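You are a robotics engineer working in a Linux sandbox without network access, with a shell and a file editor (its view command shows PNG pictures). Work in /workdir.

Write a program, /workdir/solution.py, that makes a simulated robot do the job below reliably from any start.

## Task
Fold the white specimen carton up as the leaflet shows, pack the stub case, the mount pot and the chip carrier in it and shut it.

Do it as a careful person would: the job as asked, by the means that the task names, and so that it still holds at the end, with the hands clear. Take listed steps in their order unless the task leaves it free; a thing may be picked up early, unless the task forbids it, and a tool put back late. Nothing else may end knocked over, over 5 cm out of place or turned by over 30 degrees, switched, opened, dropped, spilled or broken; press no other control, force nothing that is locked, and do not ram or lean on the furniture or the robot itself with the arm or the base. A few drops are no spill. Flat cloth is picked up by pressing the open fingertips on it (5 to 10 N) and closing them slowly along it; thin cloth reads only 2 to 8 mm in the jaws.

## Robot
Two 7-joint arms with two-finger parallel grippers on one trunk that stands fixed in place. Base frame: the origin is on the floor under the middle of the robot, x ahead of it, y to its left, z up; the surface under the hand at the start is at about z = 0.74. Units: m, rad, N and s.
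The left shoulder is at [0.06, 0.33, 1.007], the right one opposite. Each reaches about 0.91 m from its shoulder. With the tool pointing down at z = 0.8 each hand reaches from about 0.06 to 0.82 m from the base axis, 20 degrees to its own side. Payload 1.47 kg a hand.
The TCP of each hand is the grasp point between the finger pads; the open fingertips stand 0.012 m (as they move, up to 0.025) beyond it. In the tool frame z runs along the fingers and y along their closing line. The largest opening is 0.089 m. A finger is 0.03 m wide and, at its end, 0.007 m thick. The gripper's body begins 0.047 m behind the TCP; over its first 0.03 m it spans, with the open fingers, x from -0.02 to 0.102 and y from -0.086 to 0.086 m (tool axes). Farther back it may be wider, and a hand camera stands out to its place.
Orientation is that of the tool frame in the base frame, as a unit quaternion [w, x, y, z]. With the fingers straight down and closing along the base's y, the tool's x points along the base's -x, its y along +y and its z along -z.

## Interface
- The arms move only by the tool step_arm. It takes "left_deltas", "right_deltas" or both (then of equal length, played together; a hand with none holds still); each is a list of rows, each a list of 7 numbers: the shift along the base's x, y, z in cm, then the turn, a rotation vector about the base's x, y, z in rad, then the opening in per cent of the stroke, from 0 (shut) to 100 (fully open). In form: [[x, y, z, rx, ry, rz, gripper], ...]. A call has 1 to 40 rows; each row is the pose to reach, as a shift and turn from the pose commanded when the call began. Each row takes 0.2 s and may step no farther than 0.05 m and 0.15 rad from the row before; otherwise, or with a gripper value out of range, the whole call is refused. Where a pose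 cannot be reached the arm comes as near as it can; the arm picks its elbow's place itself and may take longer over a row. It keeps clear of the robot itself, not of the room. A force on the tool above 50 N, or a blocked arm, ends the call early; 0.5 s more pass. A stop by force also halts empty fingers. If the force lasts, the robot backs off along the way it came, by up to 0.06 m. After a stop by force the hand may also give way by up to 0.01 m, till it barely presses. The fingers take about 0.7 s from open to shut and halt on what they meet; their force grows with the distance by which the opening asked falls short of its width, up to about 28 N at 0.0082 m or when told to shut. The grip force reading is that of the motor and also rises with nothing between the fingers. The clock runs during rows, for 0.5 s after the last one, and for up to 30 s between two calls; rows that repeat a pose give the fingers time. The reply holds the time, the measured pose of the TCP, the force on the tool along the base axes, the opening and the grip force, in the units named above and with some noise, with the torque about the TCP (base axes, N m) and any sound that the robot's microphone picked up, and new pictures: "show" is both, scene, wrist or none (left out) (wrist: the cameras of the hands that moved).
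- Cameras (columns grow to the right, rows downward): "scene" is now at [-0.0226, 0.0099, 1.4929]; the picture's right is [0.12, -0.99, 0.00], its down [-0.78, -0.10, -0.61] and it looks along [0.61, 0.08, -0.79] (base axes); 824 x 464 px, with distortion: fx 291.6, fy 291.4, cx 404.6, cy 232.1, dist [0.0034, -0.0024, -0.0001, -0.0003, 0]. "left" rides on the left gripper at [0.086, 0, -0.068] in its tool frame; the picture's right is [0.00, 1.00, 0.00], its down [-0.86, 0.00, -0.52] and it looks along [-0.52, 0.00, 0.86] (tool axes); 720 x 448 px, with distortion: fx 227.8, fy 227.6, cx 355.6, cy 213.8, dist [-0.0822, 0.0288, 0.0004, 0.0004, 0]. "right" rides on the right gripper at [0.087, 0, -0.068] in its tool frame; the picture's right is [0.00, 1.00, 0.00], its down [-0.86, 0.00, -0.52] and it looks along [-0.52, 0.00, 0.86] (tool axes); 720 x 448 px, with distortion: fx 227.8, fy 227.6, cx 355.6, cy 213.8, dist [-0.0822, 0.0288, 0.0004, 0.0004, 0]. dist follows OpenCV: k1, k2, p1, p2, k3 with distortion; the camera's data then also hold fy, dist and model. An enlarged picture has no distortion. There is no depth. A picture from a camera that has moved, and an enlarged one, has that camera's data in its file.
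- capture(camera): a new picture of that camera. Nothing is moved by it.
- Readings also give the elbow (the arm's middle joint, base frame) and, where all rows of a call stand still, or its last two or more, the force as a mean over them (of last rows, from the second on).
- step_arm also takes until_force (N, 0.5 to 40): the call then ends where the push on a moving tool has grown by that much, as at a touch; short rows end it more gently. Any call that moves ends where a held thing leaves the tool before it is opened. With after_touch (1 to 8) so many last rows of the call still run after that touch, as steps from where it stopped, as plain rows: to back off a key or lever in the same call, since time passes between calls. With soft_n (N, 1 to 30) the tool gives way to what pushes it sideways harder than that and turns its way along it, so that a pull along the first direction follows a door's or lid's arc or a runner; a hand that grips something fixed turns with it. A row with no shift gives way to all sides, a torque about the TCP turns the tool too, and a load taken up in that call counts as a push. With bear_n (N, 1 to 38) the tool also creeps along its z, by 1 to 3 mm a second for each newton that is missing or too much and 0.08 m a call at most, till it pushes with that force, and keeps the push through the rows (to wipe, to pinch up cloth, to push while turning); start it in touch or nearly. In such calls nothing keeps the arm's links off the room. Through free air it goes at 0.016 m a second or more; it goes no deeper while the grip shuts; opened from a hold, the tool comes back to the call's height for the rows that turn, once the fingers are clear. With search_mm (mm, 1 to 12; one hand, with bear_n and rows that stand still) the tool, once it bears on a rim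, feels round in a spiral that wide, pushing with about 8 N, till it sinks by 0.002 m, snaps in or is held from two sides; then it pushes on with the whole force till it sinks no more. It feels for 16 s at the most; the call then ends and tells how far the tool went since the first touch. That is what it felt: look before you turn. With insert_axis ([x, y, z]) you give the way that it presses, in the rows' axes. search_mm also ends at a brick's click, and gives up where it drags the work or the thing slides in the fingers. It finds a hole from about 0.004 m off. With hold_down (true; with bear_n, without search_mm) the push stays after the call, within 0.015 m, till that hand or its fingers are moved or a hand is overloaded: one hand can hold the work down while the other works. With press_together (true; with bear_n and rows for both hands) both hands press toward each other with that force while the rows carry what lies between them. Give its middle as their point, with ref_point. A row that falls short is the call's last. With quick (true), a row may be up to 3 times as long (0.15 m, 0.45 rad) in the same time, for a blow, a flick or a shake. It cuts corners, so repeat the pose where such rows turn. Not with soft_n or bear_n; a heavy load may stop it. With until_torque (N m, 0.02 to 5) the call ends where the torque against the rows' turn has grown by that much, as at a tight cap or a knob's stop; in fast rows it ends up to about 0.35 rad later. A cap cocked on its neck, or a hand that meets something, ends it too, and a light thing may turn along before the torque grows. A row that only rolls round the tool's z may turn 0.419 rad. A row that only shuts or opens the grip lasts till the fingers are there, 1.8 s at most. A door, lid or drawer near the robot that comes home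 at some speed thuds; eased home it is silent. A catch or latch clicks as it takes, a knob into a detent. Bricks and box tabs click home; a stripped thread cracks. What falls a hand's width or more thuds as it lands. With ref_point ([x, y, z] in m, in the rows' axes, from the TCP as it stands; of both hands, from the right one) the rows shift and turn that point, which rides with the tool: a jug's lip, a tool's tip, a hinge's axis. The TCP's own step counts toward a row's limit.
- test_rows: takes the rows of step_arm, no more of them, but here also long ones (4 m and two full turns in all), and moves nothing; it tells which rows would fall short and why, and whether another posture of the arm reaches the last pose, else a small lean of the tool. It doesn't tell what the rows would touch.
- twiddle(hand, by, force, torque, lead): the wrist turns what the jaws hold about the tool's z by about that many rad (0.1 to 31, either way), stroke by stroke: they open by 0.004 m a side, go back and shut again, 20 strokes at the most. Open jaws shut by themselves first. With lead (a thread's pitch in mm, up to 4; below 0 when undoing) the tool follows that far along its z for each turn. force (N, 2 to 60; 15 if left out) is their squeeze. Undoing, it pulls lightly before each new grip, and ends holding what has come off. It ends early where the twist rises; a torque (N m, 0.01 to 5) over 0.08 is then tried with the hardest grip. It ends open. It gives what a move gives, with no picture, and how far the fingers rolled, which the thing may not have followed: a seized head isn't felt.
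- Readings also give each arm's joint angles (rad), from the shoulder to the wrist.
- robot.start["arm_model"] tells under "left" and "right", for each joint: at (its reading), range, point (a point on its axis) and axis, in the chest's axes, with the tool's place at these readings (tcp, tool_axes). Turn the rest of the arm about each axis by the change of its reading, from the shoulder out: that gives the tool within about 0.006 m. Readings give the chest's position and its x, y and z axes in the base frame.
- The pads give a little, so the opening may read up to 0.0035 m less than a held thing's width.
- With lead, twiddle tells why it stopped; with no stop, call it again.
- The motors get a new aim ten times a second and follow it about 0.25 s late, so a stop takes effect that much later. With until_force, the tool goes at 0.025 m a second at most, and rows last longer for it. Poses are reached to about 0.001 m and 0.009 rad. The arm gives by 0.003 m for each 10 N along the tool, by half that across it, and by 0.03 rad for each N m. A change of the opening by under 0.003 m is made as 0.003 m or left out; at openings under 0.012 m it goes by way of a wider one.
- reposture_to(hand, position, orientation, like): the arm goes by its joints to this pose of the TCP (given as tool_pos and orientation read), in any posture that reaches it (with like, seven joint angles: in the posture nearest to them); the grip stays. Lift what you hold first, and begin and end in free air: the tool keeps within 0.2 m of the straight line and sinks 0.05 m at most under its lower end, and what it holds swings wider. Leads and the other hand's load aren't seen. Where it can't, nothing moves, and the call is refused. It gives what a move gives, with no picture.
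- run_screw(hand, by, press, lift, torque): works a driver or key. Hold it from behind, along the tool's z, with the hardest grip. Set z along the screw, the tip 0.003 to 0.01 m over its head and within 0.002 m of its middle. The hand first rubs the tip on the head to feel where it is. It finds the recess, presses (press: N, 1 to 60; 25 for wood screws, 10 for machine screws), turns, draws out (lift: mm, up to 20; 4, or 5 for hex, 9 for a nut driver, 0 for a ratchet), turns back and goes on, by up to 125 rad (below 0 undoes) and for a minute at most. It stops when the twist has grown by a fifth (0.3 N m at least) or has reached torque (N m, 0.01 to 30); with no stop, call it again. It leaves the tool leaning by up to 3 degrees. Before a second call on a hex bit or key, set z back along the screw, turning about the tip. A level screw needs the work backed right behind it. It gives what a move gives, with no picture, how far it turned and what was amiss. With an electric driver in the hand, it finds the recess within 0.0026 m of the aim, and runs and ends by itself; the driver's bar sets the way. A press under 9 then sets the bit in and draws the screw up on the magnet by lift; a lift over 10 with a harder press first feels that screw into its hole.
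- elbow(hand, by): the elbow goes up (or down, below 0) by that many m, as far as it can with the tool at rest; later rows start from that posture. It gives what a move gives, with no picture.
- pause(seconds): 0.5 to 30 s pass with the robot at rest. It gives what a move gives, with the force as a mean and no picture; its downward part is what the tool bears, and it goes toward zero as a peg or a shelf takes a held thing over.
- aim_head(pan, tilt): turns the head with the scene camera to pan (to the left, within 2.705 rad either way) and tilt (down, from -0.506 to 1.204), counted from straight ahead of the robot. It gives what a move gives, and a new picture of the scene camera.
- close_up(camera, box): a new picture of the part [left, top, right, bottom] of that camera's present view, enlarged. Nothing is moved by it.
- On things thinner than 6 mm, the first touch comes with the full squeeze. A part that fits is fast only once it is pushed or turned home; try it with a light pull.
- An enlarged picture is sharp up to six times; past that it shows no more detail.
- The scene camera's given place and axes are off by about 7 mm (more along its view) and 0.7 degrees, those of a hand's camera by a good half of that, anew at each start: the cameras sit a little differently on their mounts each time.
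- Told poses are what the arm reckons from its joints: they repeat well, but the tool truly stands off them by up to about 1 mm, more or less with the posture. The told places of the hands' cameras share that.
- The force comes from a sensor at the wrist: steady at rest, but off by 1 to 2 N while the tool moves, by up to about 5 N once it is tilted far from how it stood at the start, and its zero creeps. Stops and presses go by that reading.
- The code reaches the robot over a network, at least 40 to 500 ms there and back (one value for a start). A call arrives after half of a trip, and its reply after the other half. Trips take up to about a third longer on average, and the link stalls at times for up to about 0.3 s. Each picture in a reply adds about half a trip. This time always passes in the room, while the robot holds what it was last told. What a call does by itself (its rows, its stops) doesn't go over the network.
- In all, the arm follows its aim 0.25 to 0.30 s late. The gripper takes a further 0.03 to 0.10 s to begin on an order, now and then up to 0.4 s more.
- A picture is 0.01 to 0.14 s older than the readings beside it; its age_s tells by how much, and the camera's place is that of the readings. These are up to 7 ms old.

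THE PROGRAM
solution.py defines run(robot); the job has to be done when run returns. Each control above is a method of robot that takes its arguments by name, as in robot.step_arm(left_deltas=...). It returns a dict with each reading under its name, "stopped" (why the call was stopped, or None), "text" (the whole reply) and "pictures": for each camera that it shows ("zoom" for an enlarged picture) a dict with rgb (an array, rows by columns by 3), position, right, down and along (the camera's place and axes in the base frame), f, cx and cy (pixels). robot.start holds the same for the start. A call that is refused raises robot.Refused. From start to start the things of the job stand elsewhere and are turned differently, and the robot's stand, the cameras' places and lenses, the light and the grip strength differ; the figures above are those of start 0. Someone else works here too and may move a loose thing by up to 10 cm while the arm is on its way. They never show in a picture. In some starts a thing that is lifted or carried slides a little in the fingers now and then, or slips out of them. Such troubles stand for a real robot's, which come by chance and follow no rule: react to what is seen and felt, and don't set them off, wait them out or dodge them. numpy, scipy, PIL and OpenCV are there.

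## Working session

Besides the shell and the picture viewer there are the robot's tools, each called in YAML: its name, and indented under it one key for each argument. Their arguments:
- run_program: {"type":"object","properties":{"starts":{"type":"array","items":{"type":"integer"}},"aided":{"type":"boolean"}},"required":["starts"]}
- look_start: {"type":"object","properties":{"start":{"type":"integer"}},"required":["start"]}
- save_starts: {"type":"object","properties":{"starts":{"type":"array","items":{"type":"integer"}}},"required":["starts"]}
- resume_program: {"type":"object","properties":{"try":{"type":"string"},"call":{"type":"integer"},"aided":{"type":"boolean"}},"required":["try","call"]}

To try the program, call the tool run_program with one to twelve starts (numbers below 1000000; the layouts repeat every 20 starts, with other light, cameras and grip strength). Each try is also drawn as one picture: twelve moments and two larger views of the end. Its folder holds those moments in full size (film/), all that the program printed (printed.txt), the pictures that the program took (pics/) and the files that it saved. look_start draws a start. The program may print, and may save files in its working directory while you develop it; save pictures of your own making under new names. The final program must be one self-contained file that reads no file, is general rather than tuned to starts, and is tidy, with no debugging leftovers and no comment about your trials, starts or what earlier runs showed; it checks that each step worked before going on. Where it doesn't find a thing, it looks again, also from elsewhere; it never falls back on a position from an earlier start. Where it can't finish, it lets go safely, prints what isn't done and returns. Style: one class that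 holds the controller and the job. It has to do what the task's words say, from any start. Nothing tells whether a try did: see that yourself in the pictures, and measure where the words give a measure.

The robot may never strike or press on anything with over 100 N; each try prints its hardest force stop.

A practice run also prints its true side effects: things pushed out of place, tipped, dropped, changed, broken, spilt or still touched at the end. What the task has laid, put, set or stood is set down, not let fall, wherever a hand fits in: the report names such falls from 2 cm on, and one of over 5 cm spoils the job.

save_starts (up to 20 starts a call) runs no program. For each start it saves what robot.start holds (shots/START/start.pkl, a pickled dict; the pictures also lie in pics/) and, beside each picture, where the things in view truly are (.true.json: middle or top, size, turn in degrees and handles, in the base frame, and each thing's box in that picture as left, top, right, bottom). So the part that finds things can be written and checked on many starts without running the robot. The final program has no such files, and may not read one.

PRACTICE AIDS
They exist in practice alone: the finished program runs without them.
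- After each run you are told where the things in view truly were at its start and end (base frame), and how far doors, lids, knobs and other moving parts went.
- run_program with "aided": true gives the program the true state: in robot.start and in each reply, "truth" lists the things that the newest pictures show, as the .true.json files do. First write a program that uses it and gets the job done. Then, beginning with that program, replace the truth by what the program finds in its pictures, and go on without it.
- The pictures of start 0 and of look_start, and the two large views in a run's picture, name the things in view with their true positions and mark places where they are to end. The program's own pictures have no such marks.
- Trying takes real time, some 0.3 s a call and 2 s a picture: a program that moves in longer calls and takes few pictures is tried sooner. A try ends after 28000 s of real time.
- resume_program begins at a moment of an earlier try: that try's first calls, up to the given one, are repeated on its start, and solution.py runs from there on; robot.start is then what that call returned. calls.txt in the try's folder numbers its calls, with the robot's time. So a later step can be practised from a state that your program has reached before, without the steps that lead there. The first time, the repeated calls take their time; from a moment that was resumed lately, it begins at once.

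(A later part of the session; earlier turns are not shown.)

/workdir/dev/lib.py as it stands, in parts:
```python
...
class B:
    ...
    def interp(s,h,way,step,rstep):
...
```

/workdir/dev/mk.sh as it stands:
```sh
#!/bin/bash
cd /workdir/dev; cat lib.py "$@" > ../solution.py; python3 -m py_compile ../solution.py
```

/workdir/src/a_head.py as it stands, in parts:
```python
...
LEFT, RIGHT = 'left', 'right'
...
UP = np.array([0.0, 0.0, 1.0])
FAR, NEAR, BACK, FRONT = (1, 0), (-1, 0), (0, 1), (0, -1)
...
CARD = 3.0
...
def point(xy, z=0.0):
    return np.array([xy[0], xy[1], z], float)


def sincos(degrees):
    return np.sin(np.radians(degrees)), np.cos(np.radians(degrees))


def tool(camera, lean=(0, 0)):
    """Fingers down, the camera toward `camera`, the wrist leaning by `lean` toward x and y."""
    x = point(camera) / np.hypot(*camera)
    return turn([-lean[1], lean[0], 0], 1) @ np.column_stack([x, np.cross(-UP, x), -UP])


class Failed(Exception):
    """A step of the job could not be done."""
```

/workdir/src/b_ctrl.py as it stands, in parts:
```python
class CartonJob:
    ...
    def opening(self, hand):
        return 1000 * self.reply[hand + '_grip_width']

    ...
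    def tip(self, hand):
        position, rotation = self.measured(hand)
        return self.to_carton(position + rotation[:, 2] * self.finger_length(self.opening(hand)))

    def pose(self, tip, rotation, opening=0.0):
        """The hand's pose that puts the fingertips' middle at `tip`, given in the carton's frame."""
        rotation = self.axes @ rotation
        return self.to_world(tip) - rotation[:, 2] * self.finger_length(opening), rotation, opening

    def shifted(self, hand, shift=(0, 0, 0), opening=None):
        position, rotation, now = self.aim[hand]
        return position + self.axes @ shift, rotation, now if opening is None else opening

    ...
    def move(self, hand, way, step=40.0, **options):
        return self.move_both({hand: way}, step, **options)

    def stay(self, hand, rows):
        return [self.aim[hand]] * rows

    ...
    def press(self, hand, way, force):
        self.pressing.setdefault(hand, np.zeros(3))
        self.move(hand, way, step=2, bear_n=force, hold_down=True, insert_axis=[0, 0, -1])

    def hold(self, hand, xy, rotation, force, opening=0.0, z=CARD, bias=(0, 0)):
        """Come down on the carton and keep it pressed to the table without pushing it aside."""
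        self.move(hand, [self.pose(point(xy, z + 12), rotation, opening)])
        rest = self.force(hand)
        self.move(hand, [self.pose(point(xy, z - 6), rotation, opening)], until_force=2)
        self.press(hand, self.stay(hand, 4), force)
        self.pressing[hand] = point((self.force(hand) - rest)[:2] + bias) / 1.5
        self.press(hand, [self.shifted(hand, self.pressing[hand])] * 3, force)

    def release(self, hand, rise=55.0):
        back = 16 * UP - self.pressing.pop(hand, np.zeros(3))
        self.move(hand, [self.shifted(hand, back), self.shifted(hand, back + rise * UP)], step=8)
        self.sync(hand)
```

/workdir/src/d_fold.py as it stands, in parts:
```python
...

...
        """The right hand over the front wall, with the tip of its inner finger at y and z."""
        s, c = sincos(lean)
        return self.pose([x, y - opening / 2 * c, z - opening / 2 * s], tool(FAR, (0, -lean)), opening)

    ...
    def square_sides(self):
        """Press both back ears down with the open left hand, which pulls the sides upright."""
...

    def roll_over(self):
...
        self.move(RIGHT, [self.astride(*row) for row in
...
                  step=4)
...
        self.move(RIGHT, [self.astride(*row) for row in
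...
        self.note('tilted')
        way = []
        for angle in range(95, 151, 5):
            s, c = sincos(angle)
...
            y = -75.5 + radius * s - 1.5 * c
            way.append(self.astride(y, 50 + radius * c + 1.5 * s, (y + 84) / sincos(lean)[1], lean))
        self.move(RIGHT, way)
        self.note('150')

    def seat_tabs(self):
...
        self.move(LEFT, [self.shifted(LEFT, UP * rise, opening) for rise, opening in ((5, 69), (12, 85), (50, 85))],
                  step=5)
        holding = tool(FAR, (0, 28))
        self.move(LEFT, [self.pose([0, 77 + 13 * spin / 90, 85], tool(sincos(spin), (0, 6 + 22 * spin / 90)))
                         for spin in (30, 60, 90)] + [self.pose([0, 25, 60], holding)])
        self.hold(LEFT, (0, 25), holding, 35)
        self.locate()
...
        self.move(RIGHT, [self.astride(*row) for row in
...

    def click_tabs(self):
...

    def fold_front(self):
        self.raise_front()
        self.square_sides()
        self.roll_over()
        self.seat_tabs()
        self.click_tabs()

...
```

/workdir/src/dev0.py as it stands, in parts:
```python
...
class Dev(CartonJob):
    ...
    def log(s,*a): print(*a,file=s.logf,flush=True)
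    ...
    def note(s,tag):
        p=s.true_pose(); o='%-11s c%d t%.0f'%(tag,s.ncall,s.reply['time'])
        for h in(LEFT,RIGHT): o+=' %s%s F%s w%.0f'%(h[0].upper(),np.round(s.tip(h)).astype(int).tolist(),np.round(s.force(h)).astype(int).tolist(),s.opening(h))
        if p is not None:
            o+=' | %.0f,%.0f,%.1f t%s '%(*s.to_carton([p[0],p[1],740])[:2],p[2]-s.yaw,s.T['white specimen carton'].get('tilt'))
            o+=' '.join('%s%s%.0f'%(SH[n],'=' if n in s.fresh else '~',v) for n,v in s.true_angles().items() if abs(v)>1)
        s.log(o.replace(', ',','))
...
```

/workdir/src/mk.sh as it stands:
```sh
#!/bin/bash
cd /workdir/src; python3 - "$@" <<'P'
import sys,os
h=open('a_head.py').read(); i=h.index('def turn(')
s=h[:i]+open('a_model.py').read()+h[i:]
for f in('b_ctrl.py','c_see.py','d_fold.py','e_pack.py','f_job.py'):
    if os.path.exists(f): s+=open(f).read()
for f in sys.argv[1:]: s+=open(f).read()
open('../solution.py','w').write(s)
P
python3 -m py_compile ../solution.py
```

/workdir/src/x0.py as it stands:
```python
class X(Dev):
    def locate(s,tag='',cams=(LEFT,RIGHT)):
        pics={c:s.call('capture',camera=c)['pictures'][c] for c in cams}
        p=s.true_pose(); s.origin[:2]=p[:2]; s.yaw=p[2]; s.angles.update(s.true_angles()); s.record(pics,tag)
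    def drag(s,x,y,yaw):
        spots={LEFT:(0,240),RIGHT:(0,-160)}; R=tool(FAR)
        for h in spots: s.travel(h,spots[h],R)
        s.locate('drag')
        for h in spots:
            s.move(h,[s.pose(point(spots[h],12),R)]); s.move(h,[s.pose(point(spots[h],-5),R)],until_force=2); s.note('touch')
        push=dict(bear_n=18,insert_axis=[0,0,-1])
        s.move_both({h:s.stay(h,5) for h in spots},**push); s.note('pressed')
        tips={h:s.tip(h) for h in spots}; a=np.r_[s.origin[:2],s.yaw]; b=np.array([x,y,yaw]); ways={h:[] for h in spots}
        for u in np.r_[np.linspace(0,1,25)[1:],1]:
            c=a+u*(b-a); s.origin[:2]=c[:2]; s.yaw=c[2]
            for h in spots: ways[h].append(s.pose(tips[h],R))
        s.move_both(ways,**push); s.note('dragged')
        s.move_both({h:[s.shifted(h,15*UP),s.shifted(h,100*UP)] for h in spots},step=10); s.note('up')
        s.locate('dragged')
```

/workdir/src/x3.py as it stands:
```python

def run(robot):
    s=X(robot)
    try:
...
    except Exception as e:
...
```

```bash
cd /workdir; python3 - <<'E'
s=open('src/d_fold.py').read()
a=s.index('    def roll_over(self):'); b=s.index('    def fold_front(self):')
new='''    def roll_over(self):
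        """The outer finger goes behind the front wall while the inner one folds the inner wall down."""
        self.move(RIGHT, [self.astride(*row) for row in
                          ((-53, 57, 0, 14), (-49, 50, 0, 7), (-48, 45, 0, 0), (-49, 51, 0, -6), (-50, 54, 0, -12))],
                  step=4)
        self.note('closed')
        self.move(RIGHT, [self.astride(-50, 54, opening, -12) for opening in range(6, 46, 6)])
        self.note('opened')
        self.move(RIGHT, [self.astride(*row) for row in
                          ((-49, 53, 44, -6), (-49, 52, 44, 0), (-48, 51, 44, 6), (-48, 51, 42, 12),
                           (-48, 50, 41, 18), (-47, 50, 42, 24), (-46, 49, 44, 30))])
        self.note('tilted')
        way = []
        for angle in range(95, 151, 5):
            s, c = sincos(angle)
            lean = np.interp(angle, [95, 120, 150], [30, 25, 12])
            radius = np.interp(angle, [95, 150], [30, 33])
            y = -75.5 + radius * s - 1.5 * c
            way.append(self.astride(y, 50 + radius * c + 1.5 * s, (y + 84) / sincos(lean)[1], lean))
        self.move(RIGHT, way)
        self.note('150')

    def seat_tabs(self):
        """Pinch the inner wall against the front wall, which brings its tabs over their slots."""
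        self.move(LEFT, [self.shifted(LEFT, UP * rise, opening) for rise, opening in ((5, 69), (12, 85), (50, 85))],
                  step=5)
        holding = tool(FAR, (0, 28))
        self.move(LEFT, [self.pose([0, 77 + 13 * spin / 90, 85], tool(sincos(spin), (0, 6 + 22 * spin / 90)))
                         for spin in (30, 60, 90)] + [self.pose([0, 25, 60], holding)])
        self.hold(LEFT, (0, 25), holding, 35)
        self.locate()
        self.note('held')
        self.move(RIGHT, [self.astride(*row) for row in
                          ((-57, 15, 29, 6, 15), (-57, 12, 28, 3, 35), (-58, 7, 26, 2, 35), (-61, 6, 23, 1, 35))], step=3)
        self.note('low')
        self.move(RIGHT, [self.astride(y, z, y + 84, 0, 35) for y, z in ((-64, 7), (-67, 9), (-70, 11), (-73, 13))
                          for _ in range(3)] + [self.astride(-78.5, 13, 0, 0, 35)] * 4)
        self.note('pinch %.1f' % self.opening(RIGHT))

    def click_tabs(self):
        """While the right hand keeps its pinch, the left presses on the wall's top."""
        self.release(LEFT)
        self.move(LEFT, [self.pose([-50 * u, 50, 95], tool(sincos(90 + 90 * u), (-15 * u, 28 + 17 * u)))
                         for u in (0, 0.3, 0.6, 1)])
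        self.note('turned')
        rotation = tool(FRONT, (-15, 45))
        self.move(LEFT, [self.pose([-60, -85.5, z], rotation) for z in (85, 70)])
        self.note('over')
        self.move(LEFT, [self.pose([-60, -85.5, 54], rotation)], until_force=3)
        self.note('touch')
        for force in (12, 26):
            self.press(LEFT, self.stay(LEFT, 7), force)
            self.note('press %d' % self.clicks)
        self.release(LEFT, 20)
        self.move(LEFT, [self.pose([-60, 100, 120], rotation)])
        self.move(RIGHT, [self.astride(-71, 13, 16, 0, 35)] + [self.astride(-68, 13, 22, 0, 35)] * 3)
        self.move(RIGHT, [self.astride(-58, z, 40, 0, 35) for z in (15, 90)], step=15)
        self.note('clicked %d' % self.clicks)
        if not self.clicks:
            raise Failed('the tabs did not click')

'''
s=s[:a]+new+s[b:]
s=s.replace("def astride(self, y, z, opening=0.0, lean=0.0):","def astride(self, y, z, opening=0.0, lean=0.0, x=0.0):").replace("return self.pose([0, y - opening / 2 * c,","return self.pose([x, y - opening / 2 * c,")
open('src/d_fold.py','w').write(s)
x=open('src/x1.py').read()
open('src/x0.py','w').write(x[:x.index('GOAL=')])
open('src/x3.py','w').write('''
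def run(robot):
    s=X(robot)
    try:
        s.locate('',('scene',LEFT,RIGHT)); s.aim[RIGHT]=(*s.aim[RIGHT][:2],0); s.aim[LEFT]=(*s.aim[LEFT][:2],0); s.note('start')
        s.square_sides(); s.roll_over(); s.seat_tabs(); s.click_tabs()
    except Exception as e:
        import traceback; s.note('EXC'); s.log(traceback.format_exc()[-500:])
''')
E
cat > dev/lg.sh <<'E'
#!/bin/bash
# lg.sh run [drop-regex]
for f in /workdir/runs/$1*/log.txt; do echo "== $f"; sed -E "s/ (${2:-zzz})[=~]-?[0-9]+//g; s/; the commanded pose.*//" $f | cut -c1-200; done
E
chmod +x dev/lg.sh; src/mk.sh dev0.py x0.py x3.py
```

```text
(no output)
```

resume_program:
  try: "044_start13"
  call: 155
  aided: true

```text
start 13: the program ran to its end; ended at 406 s after 31 calls; force stops 0; side effects: post box front is still touched; post box roll is still touched; post box inner is still touched; picture: runs/047_start13/film.png
truly, at the start (base frame, m): white specimen carton middle [0.603, -0.215, 0.741], turned 25.0 degrees; stub case middle [0.748, -0.017, 0.75], turned -81.0 degrees; white specimen carton inside top [0.602, -0.213, 0.743], turned 25.0 degrees; mount pot middle [0.61, 0.181, 0.75], turned 155.0 degrees; chip carrier middle [0.67, 0.084, 0.749], turned 23.0 degrees; white specimen carton lid flap middle [0.476, 0.059, 0.741], turned to -0.0 degrees (shut 90.0, open 0.0); white specimen carton left side middle [0.507, -0.259, 0.741], turned to -0.0 degrees (shut 90.0, open 0.0); white specimen carton left back ear middle [0.463, -0.164, 0.741], turned to 0.0 degrees (shut 90.0, open 0.0); white specimen carton left front ear middle [0.553, -0.357, 0.741], turned to -0.0 degrees (shut 90.0, open 0.0); white specimen carton lid middle [0.516, -0.028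, 0.741], turned to 0.0 degrees (shut 90.0, open 0.0); white specimen carton right lid wing middle [0.601, 0.015, 0.741], turned to 0.0 degrees (shut 90.0, open 0.0); white specimen carton left lid wing middle [0.428, -0.065, 0.741], turned to 0.0 degrees (shut 90.0, open 0.0); white specimen carton back wall middle [0.559, -0.119, 0.741], turned to 0.0 degrees (shut 90.0, open 0.0); white specimen carton front wall middle [0.648, -0.311, 0.741], turned to -0.0 degrees (shut 90.0, open 0.0); white specimen carton wall top middle [0.659, -0.335, 0.741], turned to 0.0 degrees (shut 90.0, open 0.0); white specimen carton inner wall middle [0.671, -0.36, 0.741], turned to 0.0 degrees (shut 90.0, open 0.0)
truly, at the end (base frame, m): white specimen carton middle [0.546, -0.189, 0.79], turned 3.0 degrees; stub case middle [0.748, -0.017, 0.75], turned -81.0 degrees; white specimen carton inside top [0.546, -0.187, 0.791], turned 3.0 degrees; mount pot middle [0.61, 0.181, 0.75], turned 155.0 degrees; chip carrier middle [0.675, 0.084, 0.749], turned 18.0 degrees; white specimen carton inner wall middle [0.549, -0.248, 0.845], turned to 109.0 degrees (shut 90.0, open 0.0); white specimen carton right front ear middle [0.604, -0.26, 0.826], turned to 88.3 degrees (shut 90.0, open 0.0); white specimen carton wall top middle [0.55, -0.27, 0.852], turned to 6.7 degrees (shut 90.0, open 0.0); white specimen carton front wall middle [0.55, -0.27, 0.824], turned to 80.9 degrees (shut 90.0, open 0.0); white specimen carton right side middle [0.629, -0.181, 0.814], turned to 85.1 degrees (shut 90.0, open 0.0); white specimen carton left back ear middle [0.485, -0.112, 0.805], turned to 93.0 degrees (shut 90.0, open 0.0); white specimen carton back wall middle [0.541, -0.084, 0.775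], turned to -1.1 degrees (shut 90.0, open 0.0); white specimen carton left side middle [0.462, -0.19, 0.813], turned to 85.1 degrees (shut 90.0, open 0.0); white specimen carton left lid wing middle [0.44, 0.013, 0.759], turned to 0.2 degrees (shut 90.0, open 0.0); white specimen carton right back ear middle [0.599, -0.107, 0.806], turned to 94.1 degrees (shut 90.0, open 0.0); white specimen carton lid middle [0.536, 0.015, 0.76], turned to -0.3 degrees (shut 90.0, open 0.0)
truly, parts that move: white specimen carton lid flap turns from 90 (shut) to 0 (open) degrees: -0 at the start, -0 to 0.1 on the way, 0.1 at the end; white specimen carton left side turns from 90 (shut) to 0 (open) degrees: -0 at the start, -0 to 136.7 on the way, 85.1 at the end; white specimen carton left back ear turns from 90 (shut) to 0 (open) degrees: 0 at the start, -3.9 to 172 on the way, 93 at the end; white specimen carton left front ear turns from 90 (shut) to 0 (open) degrees: -0 at the start, -3.9 to 156.8 on the way, 88.3 at the end; white specimen carton lid turns from 90 (shut) to 0 (open) degrees: 0 at the start, -0.3 to 1.1 on the way, -0.3 at the end; white specimen carton right lid wing turns from 90 (shut) to 0 (open) degrees: 0 at the start, 0 to 0.1 on the way, 0.1 at the end; white specimen carton left lid wing turns from 90 (shut) to 0 (open) degrees: 0 at the start, 0 to 0.2 on the way, 0.2 at the end; white specimen carton back wall turns from 90 (shut) to 0 (open) degrees: 0 at the start, -1.8 to 0.1 on the way, -1.1 at the end
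```

```bash
cd /workdir; dev/lg.sh 047 'nbe|fbe'
```

```text
== /workdir/runs/047_start13/log.txt
start       c3 t330 L[-4,47,48] F[0,0,0] w0 R[0,-60,64] F[-2,1,7] w0 | 0,0,0.0 t0 ns=71 fs=72 nfe=104 ffe=103 fw=92 wt=12 iw=54
squared     c7 t343 L[0,76,44] F[0,-1,5] w58 R[1,-61,63] F[-2,-1,5] w0 | 0,0,0.0 t0 ns=86 fs=87 nfe=93 ffe=92 fw=91 wt=14 iw=56
closed      c8 t346 L[1,76,43] F[0,0,4] w58 R[0,-50,52] F[0,0,2] w0 | 0,1,0.3 t0 ns=87 fs=88 nfe=89 ffe=89 fw=88 wt=30 iw=71
opened      c9 t349 L[1,76,43] F[0,0,4] w58 R[0,-71,57] F[1,1,2] w42 | 0,1,0.3 t0 ns=88 fs=88 nfe=89 ffe=89 fw=87 wt=30 iw=74
tilted      c10 t352 L[1,77,43] F[0,0,4] w58 R[0,-66,36] F[-1,2,4] w46 | 0,1,0.3 t0 ns=88 fs=88 nfe=90 ffe=90 fw=90 wt=31 iw=76
150         c11 t356 L[0,76,43] F[0,-1,3] w58 R[0,-72,18] F[0,3,2] w27 | 0,0,0.0 t0 ns=88 fs=89 nfe=90 ffe=90 fw=89 wt=31 iw=121
held        c19 t372 L[0,27,3] F[0,-1,34] w0 R[-1,-69,19] F[2,-2,1] w28 | 0,0,0.0 t0 ns=87 fs=87 nfe=90 ffe=90 fw=90 wt=26 iw=121
low         c20 t377 L[0,27,3] F[0,-1,34] w0 R[34,-71,6] F[-3,2,4] w23 | 0,-0,0.0 t0 ns=87 fs=87 nfe=90 ffe=90 fw=90 wt=35 iw=125
pinch 9.3   c21 t381 L[0,26,3] F[0,-2,34] w0 R[32,-79,7] F[-1,3,-9] w9 | -1,-1,-0.5 t0 ns=88 fs=88 nfe=90 ffe=90 fw=91 wt=58 iw=121
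turned      c23 t389 L[-50,50,96] F[0,0,0] w0 R[35,-80,12] F[0,1,-1] w9 | 1,-1,-0.2 t1 ns=88 fs=88 nfe=90 ffe=90 fw=90 wt=60 iw=120
over        c24 t391 L[-59,-86,70] F[1,0,1] w0 R[35,-80,11] F[0,1,0] w9 | 1,-2,-0.0 t0 ns=88 fs=88 nfe=90 ffe=90 fw=90 wt=60 iw=120
touch       c25 t392 L[-61,-85,64] F[0,0,0] w0 R[35,-80,11] F[0,0,0] w9 | 2,-2,-0.0 t1 ns=88 fs=88 nfe=90 ffe=90 fw=90 wt=60 iw=120
press 0     c26 t395 L[-59,-86,61] F[-2,3,11] w0 R[35,-81,9] F[1,-1,-3] w9 | 2,-2,0.3 t1 ns=88 fs=88 nfe=90 ffe=90 fw=90 wt=60 iw=119
press 0     c27 t397 L[-58,-87,60] F[-6,9,26] w0 R[36,-82,8] F[3,-3,-5] w9 | 2,-3,0.3 t2 ns=88 fs=88 nfe=90 ffe=90 fw=90 wt=61 iw=118 bw=-1
clicked 0   c31 t406 L[-61,101,120] F[0,0,0] w0 R[35,-80,88] F[0,0,0] w47 | 2,-20,-0.2 t8 ns=85 fs=85 nfe=88 ffe=88 fw=81 wt=7 iw=109 bw=-1
EXC         c31 t406 L[-61,101,120] F[0,0,0] w0 R[35,-80,88] F[0,0,0] w47 | 2,-20,-0.2 t8 ns=85 fs=85 nfe=88 ffe=88 fw=81 wt=7 iw=109 bw=-1
Traceback (most recent call last):
  File "solution.py", line 613, in run
    s.square_sides(); s.roll_over(); s.seat_tabs(); s.click_tabs()
                                                    ~~~~~~~~~~~~^^
  File "solution.py", line 464, in click_tabs
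    raise Failed('the tabs did not click')
<run_path>.Failed: the tabs did not click
```

```bash
cd /workdir; python3 - <<'E'
s=open('src/d_fold.py').read()
a=s.index("        rotation = tool(FRONT, (-15, 45))"); b=s.index("        self.release(LEFT, 20)")
new='''        rotation = tool(FRONT, (-15, 42))
        y = self.tip(RIGHT)[1] - 6
        self.move(LEFT, [self.pose([-60, y, z], rotation) for z in (85, 70)])
        self.move(LEFT, [self.pose([-60, y, 54], rotation)], until_force=3)
        self.press(LEFT, self.stay(LEFT, 7), 12)
        self.press(LEFT, self.stay(LEFT, 7), 28)
        self.note('press %d' % self.clicks)
        for gap in (10.5, 9.7, 9):
            self.move(RIGHT, [self.shifted(RIGHT, opening=14)] * 3)
            self.note('loose %.1f' % self.opening(RIGHT))
            self.move(RIGHT, [self.shifted(RIGHT, opening=gap)] * 5)
            self.note('gap %.1f %d' % (self.opening(RIGHT), self.reply['right_finger_force']))
            if self.clicks:
                break
        self.move(RIGHT, [self.astride(-71, 13, 16, 0, 35)] + [self.astride(-68, 13, 22, 0, 35)] * 3)
        self.note('free')
        self.press(LEFT, self.stay(LEFT, 7), 36)
        self.note('36')
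'''
s=s[:a]+new+s[b:]
s=s.replace('''        self.move(LEFT, [self.pose([-60, 100, 120], rotation)])
        self.move(RIGHT, [self.astride(-71, 13, 16, 0, 35)] + [self.astride(-68, 13, 22, 0, 35)] * 3)
''','''        self.move(LEFT, [self.pose([-60, 100, 120], rotation)])
''')
open('src/d_fold.py','w').write(s)
open('src/x3.py','w').write('''
def run(robot):
    s=X(robot)
    try:
        s.locate('',('scene',LEFT,RIGHT)); s.aim[RIGHT]=(*s.aim[RIGHT][:2],0); s.aim[LEFT]=(*s.aim[LEFT][:2],0); s.note('start')
        s.square_sides(); s.roll_over(); s.seat_tabs(); s.click_tabs()
    except Exception as e:
        import traceback; s.note('EXC'); s.log(traceback.format_exc()[-200:])
''')
E
src/mk.sh dev0.py x0.py x3.py
```

```text
(no output)
```

resume_program:
  try: "044_start13"
  call: 155
  aided: true

```text
start 13: the program ran to its end; ended at 418 s after 38 calls; force stops 0; side effects: post box front is still touched; post box inner is still touched; picture: runs/048_start13/film.png
truly, at the start (base frame, m): white specimen carton middle [0.603, -0.215, 0.741], turned 25.0 degrees; stub case middle [0.748, -0.017, 0.75], turned -81.0 degrees; white specimen carton inside top [0.602, -0.213, 0.743], turned 25.0 degrees; mount pot middle [0.61, 0.181, 0.75], turned 155.0 degrees; chip carrier middle [0.67, 0.084, 0.749], turned 23.0 degrees; white specimen carton lid flap middle [0.476, 0.059, 0.741], turned to -0.0 degrees (shut 90.0, open 0.0); white specimen carton left side middle [0.507, -0.259, 0.741], turned to -0.0 degrees (shut 90.0, open 0.0); white specimen carton left back ear middle [0.463, -0.164, 0.741], turned to 0.0 degrees (shut 90.0, open 0.0); white specimen carton left front ear middle [0.553, -0.357, 0.741], turned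 to -0.0 degrees (shut 90.0, open 0.0); white specimen carton lid middle [0.516, -0.028, 0.741], turned to 0.0 degrees (shut 90.0, open 0.0); white specimen carton right lid wing middle [0.601, 0.015, 0.741], turned to 0.0 degrees (shut 90.0, open 0.0); white specimen carton left lid wing middle [0.428, -0.065, 0.741], turned to 0.0 degrees (shut 90.0, open 0.0); white specimen carton back wall middle [0.559, -0.119, 0.741], turned to 0.0 degrees (shut 90.0, open 0.0); white specimen carton front wall middle [0.648, -0.311, 0.741], turned to -0.0 degrees (shut 90.0, open 0.0); white specimen carton wall top middle [0.659, -0.335, 0.741], turned to 0.0 degrees (shut 90.0, open 0.0); white specimen carton inner wall middle [0.671, -0.36, 0.741], turned to 0.0 degrees (shut 90.0, open 0.0)
truly, at the end (base frame, m): white specimen carton middle [0.546, -0.19, 0.8], turned 6.0 degrees; stub case middle [0.748, -0.017, 0.75], turned -81.0 degrees; white specimen carton inside top [0.545, -0.188, 0.801], turned 6.0 degrees; mount pot middle [0.61, 0.181, 0.75], turned 155.0 degrees; chip carrier middle [0.676, 0.084, 0.749], turned 17.0 degrees; white specimen carton right front ear middle [0.602, -0.257, 0.846], turned to 89.3 degrees (shut 90.0, open 0.0); white specimen carton inner wall middle [0.546, -0.246, 0.846], turned to 95.0 degrees (shut 90.0, open 0.0); white specimen carton front wall middle [0.549, -0.267, 0.838], turned to 87.2 degrees (shut 90.0, open 0.0); white specimen carton wall top middle [0.546, -0.261, 0.864], turned to 44.9 degrees (shut 90.0, open 0.0); white specimen carton right side middle [0.625, -0.177, 0.833], turned to 86.3 degrees (shut 90.0, open 0.0); white specimen carton left back ear middle [0.481, -0.116, 0.805], turned to 93.7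 degrees (shut 90.0, open 0.0); white specimen carton back wall middle [0.537, -0.086, 0.781], turned to 1.0 degrees (shut 90.0, open 0.0); white specimen carton left side middle [0.461, -0.194, 0.814], turned to 86.3 degrees (shut 90.0, open 0.0); white specimen carton right back ear middle [0.592, -0.105, 0.818], turned to 94.4 degrees (shut 90.0, open 0.0); white specimen carton lid middle [0.528, 0.013, 0.766], turned to 0.7 degrees (shut 90.0, open 0.0); white specimen carton left lid wing middle [0.434, 0.006, 0.754], turned to 0.3 degrees (shut 90.0, open 0.0)
truly, parts that move: white specimen carton lid flap turns from 90 (shut) to 0 (open) degrees: -0 at the start, -0 to -0 on the way, -0 at the end; white specimen carton left side turns from 90 (shut) to 0 (open) degrees: -0 at the start, -0 to 88 on the way, 86.3 at the end; white specimen carton left back ear turns from 90 (shut) to 0 (open) degrees: 0 at the start, 0 to 96.8 on the way, 93.7 at the end; white specimen carton left front ear turns from 90 (shut) to 0 (open) degrees: -0 at the start, -0 to 104 on the way, 89.3 at the end; white specimen carton lid turns from 90 (shut) to 0 (open) degrees: 0 at the start, -0.2 to 0.7 on the way, 0.7 at the end; white specimen carton right lid wing turns from 90 (shut) to 0 (open) degrees: 0 at the start, 0 to 0.1 on the way, 0.1 at the end; white specimen carton left lid wing turns from 90 (shut) to 0 (open) degrees: 0 at the start, 0 to 0.3 on the way, 0.3 at the end; white specimen carton back wall turns from 90 (shut) to 0 (open) degrees: 0 at the start, -1.2 to 1 on the way, 1 at the end
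```

```bash
cd /workdir; dev/lg.sh 048 'nbe|fbe|nfe|ffe' | tail -n +8
```

```text
held        c19 t369 L[0,27,3] F[0,0,33] w0 R[0,-69,18] F[1,-2,1] w28 | 0,0,0.0 t0 ns=86 fs=86 fw=90 wt=31 iw=118
low         c20 t374 L[0,27,3] F[0,0,34] w0 R[35,-71,6] F[-2,3,2] w23 | 0,0,0.0 t0 ns=87 fs=87 fw=90 wt=37 iw=124
pinch 9.3   c21 t379 L[0,27,3] F[-1,-1,35] w0 R[33,-80,6] F[-1,2,-12] w9 | -1,-1,-0.5 t0 ns=88 fs=88 fw=91 wt=58 iw=121
turned      c23 t386 L[-50,50,95] F[0,0,0] w0 R[35,-80,10] F[0,1,-1] w9 | 1,-2,0.1 t0 ns=88 fs=88 fw=90 wt=60 iw=120
press 0     c27 t395 L[-60,-89,60] F[-6,9,28] w0 R[37,-82,8] F[5,-3,-7] w9 | 2,-4,0.4 t2 ns=88 fs=88 fw=90 wt=62 iw=118 bw=-1
loose 16.5  c28 t397 L[-60,-86,25] F[0,1,5] w0 R[36,-82,11] F[0,-3,0] w16 | -14,-13,12.6 t0 ns=88 fs=88 fw=91 wt=58 iw=121
gap 15.7 17 c29 t399 L[-60,-86,25] F[0,1,5] w0 R[36,-82,11] F[0,-3,1] w16 | -14,-13,12.4 t0 ns=88 fs=88 fw=90 wt=60 iw=120
loose 15.9  c30 t401 L[-60,-86,25] F[0,2,5] w0 R[36,-81,11] F[1,-2,0] w16 | -14,-12,12.5 t0 ns=88 fs=88 fw=90 wt=60 iw=119
gap 14.8 17 c31 t403 L[-60,-85,25] F[0,2,5] w0 R[36,-82,11] F[0,-3,0] w15 | -13,-11,11.1 t0 ns=88 fs=88 fw=90 wt=60 iw=119
loose 16.5  c32 t404 L[-60,-86,25] F[0,1,5] w0 R[35,-82,11] F[0,-2,1] w16 | -15,-13,12.9 t0 ns=88 fs=88 fw=91 wt=58 iw=121
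gap 14.5 18 c33 t407 L[-59,-85,26] F[0,3,6] w0 R[35,-82,11] F[0,-4,0] w14 | -12,-11,10.4 t0 ns=88 fs=88 fw=90 wt=60 iw=120
free        c34 t409 L[-60,-86,25] F[1,1,5] w0 R[35,-80,11] F[0,2,1] w22 | -14,-13,11.8 t0 ns=88 fs=88 fw=90 wt=55 iw=115
36          c35 t411 L[-59,-87,25] F[-6,10,36] w0 R[35,-81,11] F[1,-1,0] w22 | -14,-14,11.8 t0 ns=88 fs=88 fw=90 wt=55 iw=116
clicked 0   c38 t418 L[-60,100,120] F[0,0,0] w0 R[36,-80,87] F[0,1,0] w41 | 1,-21,2.4 t12 ns=86 fs=86 fw=87 wt=45 iw=95
EXC         c38 t418 L[-60,100,120] F[0,0,0] w0 R[36,-80,87] F[0,1,0] w41 | 1,-21,2.4 t12 ns=86 fs=86 fw=87 wt=45 iw=95
)
                                                    ~~~~~~~~~~~~^^
  File "solution.py", line 473, in click_tabs
    raise Failed('the tabs did not click')
<run_path>.Failed: the tabs did not click
```

```bash
cd /workdir; python3 - <<'E'
s=open('src/d_fold.py').read()
s=s.replace("z - opening / 2 * s], tool(FAR, (0, -lean)), opening)","z - opening / 2 * s + x / 12],\n                         tool(FAR, (x / 3, -lean)), opening)")
s=s.replace(", 35)",", 45)").replace("holding, 45)","holding, 35)").replace("((-57, 15, 29, 6, 15),","((-57, 15, 29, 6, 20),")
s=s.replace('''[self.pose([-50 * u, 50, 95], tool(sincos(90 + 90 * u), (-15 * u, 28 + 17 * u)))''','''[self.pose([-60 * u, 60, 95], tool(sincos(90 + 90 * u), (-10 * u, 28 - 13 * u)))''')
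s=s.replace("rotation = tool(FRONT, (-15, 42))\n        y = self.tip(RIGHT)[1] - 6","rotation = tool(FRONT, (-10, 15))\n        y = self.tip(RIGHT)[1] + 2")
s=s.replace("for z in (85, 70)])\n        self.move(LEFT, [self.pose([-60, y, 54], rotation)], until_force=3)","for z in (85, 64)])\n        self.move(LEFT, [self.pose([-60, y, 48], rotation)], until_force=3)")
s=s.replace("[self.astride(-78.5, 13, 0, 0, 45)] * 4","[self.astride(-78.5, 11, 0, 0, 45)] * 4")
open('src/d_fold.py','w').write(s)
E
grep -n "45)" src/d_fold.py; src/mk.sh dev0.py x0.py x3.py
```

```text
106:        self.travel(LEFT, (0, 45), holding)
109:        self.hold(LEFT, (0, 45), holding, 30, bias=(0, -2))
166:                          ((-57, 15, 29, 6, 20), (-57, 12, 28, 3, 45), (-58, 7, 26, 2, 45), (-61, 6, 23, 1, 45))], step=3)
168:        self.move(RIGHT, [self.astride(y, z, y + 84, 0, 45) for y, z in ((-64, 7), (-67, 9), (-70, 11), (-73, 13))
169:                          for _ in range(3)] + [self.astride(-78.5, 11, 0, 0, 45)] * 4)
192:        self.move(RIGHT, [self.astride(-71, 13, 16, 0, 45)] + [self.astride(-68, 13, 22, 0, 45)] * 3)
198:        self.move(RIGHT, [self.astride(-58, z, 40, 0, 45) for z in (15, 90)], step=15)
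254:        round_flap = [(320, 130, 15), (330, 100, 30), (325, 40, 45)]
256:        under = [self.pose([0, y, 7], tool(FAR, (0, 45))) for y in (305, 270)]
257:        arc = [(12, 0, 135, 45), (20, 0, 135, 45), (27, 3, 135, 45), (35, 8, 135, 45), (44, 14, 130, 45),
258:               (52, 22, 120, 45), (60, 28, 95, 42), (70, 28, 60, 37), (80, 25, 30, 30), (88, 22, 15, 25)]
```

resume_program:
  try: "044_start13"
  call: 155
  aided: true

```text
start 13: the program ran to its end; ended at 421 s after 39 calls; force stops 0; side effects: none; picture: runs/049_start13/film.png
truly, at the start (base frame, m): white specimen carton middle [0.603, -0.215, 0.741], turned 25.0 degrees; stub case middle [0.748, -0.017, 0.75], turned -81.0 degrees; white specimen carton inside top [0.602, -0.213, 0.743], turned 25.0 degrees; mount pot middle [0.61, 0.181, 0.75], turned 155.0 degrees; chip carrier middle [0.67, 0.084, 0.749], turned 23.0 degrees; white specimen carton lid flap middle [0.476, 0.059, 0.741], turned to -0.0 degrees (shut 90.0, open 0.0); white specimen carton left side middle [0.507, -0.259, 0.741], turned to -0.0 degrees (shut 90.0, open 0.0); white specimen carton left back ear middle [0.463, -0.164, 0.741], turned to 0.0 degrees (shut 90.0, open 0.0); white specimen carton left front ear middle [0.553, -0.357, 0.741], turned to -0.0 degrees (shut 90.0, open 0.0); white specimen carton lid middle [0.516, -0.028, 0.741], turned to 0.0 degrees (shut 90.0, open 0.0); white specimen carton right lid wing middle [0.601, 0.015, 0.741], turned to 0.0 degrees (shut 90.0, open 0.0); white specimen carton left lid wing middle [0.428, -0.065, 0.741], turned to 0.0 degrees (shut 90.0, open 0.0); white specimen carton back wall middle [0.559, -0.119, 0.741], turned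 to 0.0 degrees (shut 90.0, open 0.0); white specimen carton front wall middle [0.648, -0.311, 0.741], turned to -0.0 degrees (shut 90.0, open 0.0); white specimen carton wall top middle [0.659, -0.335, 0.741], turned to 0.0 degrees (shut 90.0, open 0.0); white specimen carton inner wall middle [0.671, -0.36, 0.741], turned to 0.0 degrees (shut 90.0, open 0.0)
truly, at the end (base frame, m): white specimen carton middle [0.55, -0.177, 0.742], turned 3.0 degrees; white specimen carton inside top [0.55, -0.175, 0.743], turned 3.0 degrees; mount pot middle [0.61, 0.181, 0.75], turned 155.0 degrees; chip carrier middle [0.676, 0.084, 0.749], turned 18.0 degrees; white specimen carton inner wall middle [0.555, -0.265, 0.795], turned to 68.9 degrees (shut 90.0, open 0.0); white specimen carton right front ear middle [0.613, -0.254, 0.772], turned to 85.4 degrees (shut 90.0, open 0.0); white specimen carton wall top middle [0.557, -0.287, 0.783], turned to 37.6 degrees (shut 90.0, open 0.0); white specimen carton front wall middle [0.556, -0.273, 0.761], turned to 52.5 degrees (shut 90.0, open 0.0); white specimen carton left back ear middle [0.485, -0.104, 0.771], turned to 93.5 degrees (shut 90.0, open 0.0); white specimen carton right side middle [0.637, -0.171, 0.765], turned to 76.4 degrees (shut 90.0, open 0.0); white specimen carton left front ear middle [0.496, -0.26, 0.772], turned to 85.8 degrees (shut 90.0, open 0.0); white specimen carton back wall middle [0.544, -0.071, 0.742], turned to 0.0 degrees (shut 90.0, open 0.0); white specimen carton left side middle [0.463, -0.182, 0.765], turned to 76.2 degrees (shut 90.0, open 0.0); white specimen carton right back ear middle [0.606, -0.097, 0.771], turned to 93.7 degrees (shut 90.0, open 0.0); white specimen carton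 left lid wing middle [0.442, 0.027, 0.742], turned to 0.1 degrees (shut 90.0, open 0.0); white specimen carton lid middle [0.538, 0.029, 0.742], turned to -0.0 degrees (shut 90.0, open 0.0)
truly, parts that move: white specimen carton lid flap turns from 90 (shut) to 0 (open) degrees: -0 at the start, -0 to -0 on the way, -0 at the end; white specimen carton left side turns from 90 (shut) to 0 (open) degrees: -0 at the start, -0 to 88.3 on the way, 76.2 at the end; white specimen carton left back ear turns from 90 (shut) to 0 (open) degrees: 0 at the start, 0 to 95.3 on the way, 93.5 at the end; white specimen carton left front ear turns from 90 (shut) to 0 (open) degrees: -0 at the start, -0 to 104 on the way, 85.8 at the end; white specimen carton lid turns from 90 (shut) to 0 (open) degrees: 0 at the start, -0.7 to 0.1 on the way, -0 at the end; white specimen carton right lid wing turns from 90 (shut) to 0 (open) degrees: 0 at the start, 0 to 0.1 on the way, 0.1 at the end; white specimen carton left lid wing turns from 90 (shut) to 0 (open) degrees: 0 at the start, 0 to 0.1 on the way, 0.1 at the end; white specimen carton back wall turns from 90 (shut) to 0 (open) degrees: 0 at the start, -1.8 to 0 on the way, 0 at the end
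```

```bash
cd /workdir; dev/lg.sh 049 'nbe|fbe|nfe|ffe' | tail -n +8
```

```text
held        c19 t368 L[0,27,3] F[-1,1,35] w0 R[-1,-69,18] F[1,-2,0] w28 | 0,0,0.0 t0 ns=86 fs=86 fw=89 wt=31 iw=117
  !stop stopped in row 22 (right hand): the held thing left the tool
low         c21 t377 L[0,27,3] F[0,1,35] w0 R[45,-72,9] F[0,3,0] w24 | 0,-0,0.0 t0 ns=87 fs=87 fw=90 wt=37 iw=124
pinch 9.3   c22 t381 L[0,27,3] F[-1,0,35] w0 R[43,-79,11] F[0,3,-5] w9 | 0,-0,-0.1 t0 ns=88 fs=88 fw=91 wt=58 iw=122
turned      c24 t388 L[-60,60,95] F[0,0,0] w0 R[46,-80,14] F[0,0,0] w9 | 2,-1,-0.1 t0 ns=88 fs=88 fw=90 wt=59 iw=120
press 0     c28 t397 L[-59,-82,53] F[-8,11,28] w0 R[47,-82,12] F[6,-3,-4] w10 | 3,-4,0.4 t2 ns=88 fs=88 fw=90 wt=61 iw=118 bw=-1
loose 15.1  c29 t399 L[-58,-84,52] F[-6,6,27] w0 R[46,-81,13] F[3,-2,0] w15 | 2,-4,1.1 t3 ns=88 fs=88 fw=90 wt=70 iw=106 bw=-2
gap 12.8 5  c30 t402 L[-58,-83,52] F[-6,7,27] w0 R[47,-81,13] F[4,-2,0] w13 | 3,-5,1.1 t1 ns=88 fs=88 fw=90 wt=70 iw=106 bw=-2
loose 14.8  c31 t404 L[-57,-84,52] F[-4,5,27] w0 R[46,-81,14] F[0,-2,0] w15 | 3,-5,1.4 t2 ns=88 fs=88 fw=90 wt=70 iw=106 bw=-2
gap 12.8 9  c32 t406 L[-57,-84,52] F[-5,7,27] w0 R[46,-81,14] F[2,-3,0] w13 | 3,-5,1.5 t1 ns=88 fs=88 fw=90 wt=70 iw=106 bw=-1
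loose 15.1  c33 t407 L[-57,-84,52] F[-4,6,27] w0 R[46,-80,14] F[1,-2,-1] w15 | 3,-5,1.5 t1 ns=88 fs=88 fw=90 wt=70 iw=106 bw=-2
gap 12.5 10 c34 t409 L[-57,-84,52] F[-5,7,27] w0 R[46,-81,14] F[2,-4,0] w12 | 3,-5,1.5 t1 ns=88 fs=88 fw=90 wt=70 iw=107
free        c35 t411 L[-57,-86,52] F[-3,2,27] w0 R[46,-80,16] F[0,0,0] w22 | 3,-6,1.7 t3 ns=88 fs=88 fw=90 wt=70 iw=107 bw=-2
  !stop stopped in row 7 (left hand): the arm was blocked
36          c36 t414 L[-56,-89,54] F[0,1,3] w0 R[46,-80,15] F[0,0,-1] w22 | 3,-9,2.0 t0 ns=88 fs=88 fw=89 wt=61 iw=102
clicked 0   c39 t421 L[-59,99,119] F[0,0,0] w0 R[46,-80,92] F[1,0,0] w40 | 6,-8,0.3 t0 ns=76 fs=76 fw=52 wt=38 iw=69
EXC         c39 t421 L[-59,99,119] F[0,0,0] w0 R[46,-80,92] F[1,0,0] w40 | 6,-8,0.3 t0 ns=76 fs=76 fw=52 wt=38 iw=69
)
                                                    ~~~~~~~~~~~~^^
  File "solution.py", line 474, in click_tabs
    raise Failed('the tabs did not click')
<run_path>.Failed: the tabs did not click
```

```bash
cd /workdir; python3 - <<'E'
s=open('src/b_ctrl.py').read()
a=s.index("    def hold(self"); b=s.index("    def release(self")
s=s[:a]+'''    def hold(self, hand, xy, rotation, forces, opening=0.0, z=CARD, bias=(0, 0)):
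        """Come down on the carton and keep it pressed to the table without pushing it aside."""
        self.move(hand, [self.pose(point(xy, z + 12), rotation, opening)])
        rest = self.force(hand)
        self.move(hand, [self.pose(point(xy, z - 6), rotation, opening)], until_force=2)
        for force in np.atleast_1d(forces).tolist():
            self.press(hand, self.stay(hand, 4), force)
            correction = point((self.force(hand) - rest)[:2] + bias) / 1.5
            self.pressing[hand] += correction
            self.press(hand, [self.shifted(hand, correction)] * 3, force)

'''+s[b:]
open('src/b_ctrl.py','w').write(s)
s=open('src/d_fold.py').read()
a=s.index("        self.move(LEFT, [self.pose([-60, y, z], rotation) for z in (85, 64)])"); b=s.index("        self.release(LEFT, 20)")
new='''        self.move(LEFT, [self.pose([-60, y, 85], rotation)])
        self.hold(LEFT, (-60, y), rotation, (12, 26), z=54)
        self.note('press %d' % self.clicks)
        for _ in range(4):
            self.move(RIGHT, [self.shifted(RIGHT, opening=13)] * 3)
            self.note('loose %.1f' % self.opening(RIGHT))
            if self.clicks:
                break
            self.move(RIGHT, [self.shifted(RIGHT, opening=0)] * 5)
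            self.note('gap %.1f %d' % (self.opening(RIGHT), self.reply['right_finger_force']))
        self.move(RIGHT, [self.shifted(RIGHT, opening=22)] * 3)
        self.note('free')
'''
s=s[:a]+new+s[b:]
s=s.replace("y = self.tip(RIGHT)[1] + 2","y = self.tip(RIGHT)[1]")
open('src/d_fold.py','w').write(s)
E
src/mk.sh dev0.py x0.py x3.py
```

```text
(no output)
```

resume_program:
  try: "044_start13"
  call: 155
  aided: true

```text
start 13: the program ran to its end; ended at 416 s after 38 calls; force stops 0; side effects: none; picture: runs/050_start13/film.png
truly, at the start (base frame, m): white specimen carton middle [0.603, -0.215, 0.741], turned 25.0 degrees; stub case middle [0.748, -0.017, 0.75], turned -81.0 degrees; white specimen carton inside top [0.602, -0.213, 0.743], turned 25.0 degrees; mount pot middle [0.61, 0.181, 0.75], turned 155.0 degrees; chip carrier middle [0.67, 0.084, 0.749], turned 23.0 degrees; white specimen carton lid flap middle [0.476, 0.059, 0.741], turned to -0.0 degrees (shut 90.0, open 0.0); white specimen carton left side middle [0.507, -0.259, 0.741], turned to -0.0 degrees (shut 90.0, open 0.0); white specimen carton left back ear middle [0.463, -0.164, 0.741], turned to 0.0 degrees (shut 90.0, open 0.0); white specimen carton left front ear middle [0.553, -0.357, 0.741], turned to -0.0 degrees (shut 90.0, open 0.0); white specimen carton lid middle [0.516, -0.028, 0.741], turned to 0.0 degrees (shut 90.0, open 0.0); white specimen carton right lid wing middle [0.601, 0.015, 0.741], turned to 0.0 degrees (shut 90.0, open 0.0); white specimen carton left lid wing middle [0.428, -0.065, 0.741], turned to 0.0 degrees (shut 90.0, open 0.0); white specimen carton back wall middle [0.559, -0.119, 0.741], turned to 0.0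 degrees (shut 90.0, open 0.0); white specimen carton front wall middle [0.648, -0.311, 0.741], turned to -0.0 degrees (shut 90.0, open 0.0); white specimen carton wall top middle [0.659, -0.335, 0.741], turned to 0.0 degrees (shut 90.0, open 0.0); white specimen carton inner wall middle [0.671, -0.36, 0.741], turned to 0.0 degrees (shut 90.0, open 0.0)
truly, at the end (base frame, m): white specimen carton middle [0.545, -0.17, 0.742], turned 4.0 degrees; white specimen carton inside top [0.545, -0.169, 0.743], turned 4.0 degrees; mount pot middle [0.61, 0.181, 0.75], turned 155.0 degrees; chip carrier middle [0.675, 0.083, 0.749], turned 19.0 degrees; white specimen carton wall top middle [0.55, -0.249, 0.79], turned to 84.9 degrees (shut 90.0, open 0.0); white specimen carton right front ear middle [0.602, -0.246, 0.766], turned to 89.6 degrees (shut 90.0, open 0.0); white specimen carton inner wall middle [0.55, -0.245, 0.766], turned to 94.2 degrees (shut 90.0, open 0.0); white specimen carton front wall middle [0.55, -0.252, 0.766], turned to 89.4 degrees (shut 90.0, open 0.0); white specimen carton left back ear middle [0.486, -0.098, 0.766], turned to 93.6 degrees (shut 90.0, open 0.0); white specimen carton right side middle [0.627, -0.165, 0.766], turned to 89.0 degrees (shut 90.0, open 0.0); white specimen carton back wall middle [0.539, -0.065, 0.742], turned to -0.1 degrees (shut 90.0, open 0.0); white specimen carton left side middle [0.463, -0.175, 0.766], turned to 89.0 degrees (shut 90.0, open 0.0); white specimen carton right back ear middle [0.595, -0.091, 0.766], turned to 94.4 degrees (shut 90.0, open 0.0); white specimen carton left lid wing middle [0.437, 0.033, 0.742], turned to 0.1 degrees (shut 90.0, open 0.0); white specimen carton lid middle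 [0.532, 0.035, 0.741], turned to 0.1 degrees (shut 90.0, open 0.0); white specimen carton right lid wing middle [0.628, 0.044, 0.742], turned to 0.1 degrees (shut 90.0, open 0.0)
truly, parts that move: white specimen carton lid flap turns from 90 (shut) to 0 (open) degrees: -0 at the start, -0 to -0 on the way, -0 at the end; white specimen carton left side turns from 90 (shut) to 0 (open) degrees: -0 at the start, -0 to 89 on the way, 89 at the end; white specimen carton left back ear turns from 90 (shut) to 0 (open) degrees: 0 at the start, 0 to 96.2 on the way, 93.6 at the end; white specimen carton left front ear turns from 90 (shut) to 0 (open) degrees: -0 at the start, -0 to 104 on the way, 89.6 at the end; white specimen carton lid turns from 90 (shut) to 0 (open) degrees: 0 at the start, -0.3 to 0.1 on the way, 0.1 at the end; white specimen carton right lid wing turns from 90 (shut) to 0 (open) degrees: 0 at the start, 0 to 0.1 on the way, 0.1 at the end; white specimen carton left lid wing turns from 90 (shut) to 0 (open) degrees: 0 at the start, 0 to 0.1 on the way, 0.1 at the end; white specimen carton back wall turns from 90 (shut) to 0 (open) degrees: 0 at the start, -1.2 to 0 on the way, -0.1 at the end
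```

```bash
cd /workdir; dev/lg.sh 050 'nbe|fbe|nfe|ffe' | tail -n +9
```

```text
low         c20 t376 L[-1,27,3] F[-1,0,34] w0 R[46,-73,9] F[0,3,2] w23 | 0,-0,-0.1 t0 ns=87 fs=87 fw=90 wt=39 iw=123
  !stop stopped in row 12 (right hand): the held thing left the tool
pinch 9.3   c22 t382 L[-1,27,3] F[-1,0,34] w0 R[44,-79,14] F[-2,2,1] w9 | 0,-0,-0.2 t0 ns=88 fs=88 fw=91 wt=58 iw=121
turned      c24 t389 L[-60,60,95] F[0,0,0] w0 R[46,-79,14] F[0,0,0] w9 | 2,-1,0.1 t0 ns=88 fs=88 fw=90 wt=59 iw=120
press 0     c31 t402 L[-60,-81,54] F[1,-1,24] w0 R[46,-80,14] F[3,-1,0] w9 | 1,-2,0.5 t0 ns=88 fs=88 fw=90 wt=62 iw=118
loose 13.3  c32 t403 L[-60,-80,53] F[1,-2,24] w0 R[46,-80,14] F[0,0,0] w13 | 1,-2,0.5 t0 ns=88 fs=88 fw=90 wt=69 iw=109
gap 9.3 27  c33 t406 L[-60,-80,52] F[1,-1,25] w0 R[46,-80,14] F[0,-1,0] w9 | 1,-2,0.3 t0 ns=88 fs=88 fw=90 wt=74 iw=107
  ! heard: click, click
loose 13.3  c34 t407 L[-60,-79,51] F[1,1,25] w0 R[45,-80,14] F[0,0,0] w13 | 1,-2,0.4 t0 ns=89 fs=89 fw=90 wt=82 iw=98
free        c35 t409 L[-60,-79,51] F[1,1,25] w0 R[46,-80,15] F[0,0,0] w22 | 1,-2,0.4 t0 ns=89 fs=89 fw=90 wt=84 iw=97
clicked 2   c38 t416 L[-60,100,119] F[0,0,0] w0 R[45,-78,92] F[0,0,0] w40 | 1,-2,0.5 t0 ns=89 fs=89 fw=89 wt=85 iw=94
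```

```bash
cd /workdir
cat dev/mont.py; python3 dev/mont.py 4 480 shots/{0,2,4,5,6,9,10,11,12,15,17,19}/pics/000_scene.png
```

```text
import sys,glob
from PIL import Image,ImageDraw
def mont(fs,out,cols=2,w=800):
    ims=[Image.open(f).convert('RGB') for f in fs]
    h=int(w*0.58)
    rows=(len(ims)+cols-1)//cols
    W=Image.new('RGB',(cols*w,rows*h))
    for i,(f,im) in enumerate(zip(fs,ims)):
        k=min(w/im.width,h/im.height); im=im.resize((int(im.width*k),int(im.height*k)),Image.LANCZOS)
        ImageDraw.Draw(im).text((4,4),'/'.join(f.split('/')[-3::2]),fill=(255,255,0))
        W.paste(im,((i%cols)*w,(i//cols)*h))
    W.save(out)
if __name__=='__main__':
    cols=int(sys.argv[1]); w=int(sys.argv[2]); mont(sys.argv[3:],'/tmp/m.png',cols,w)
```

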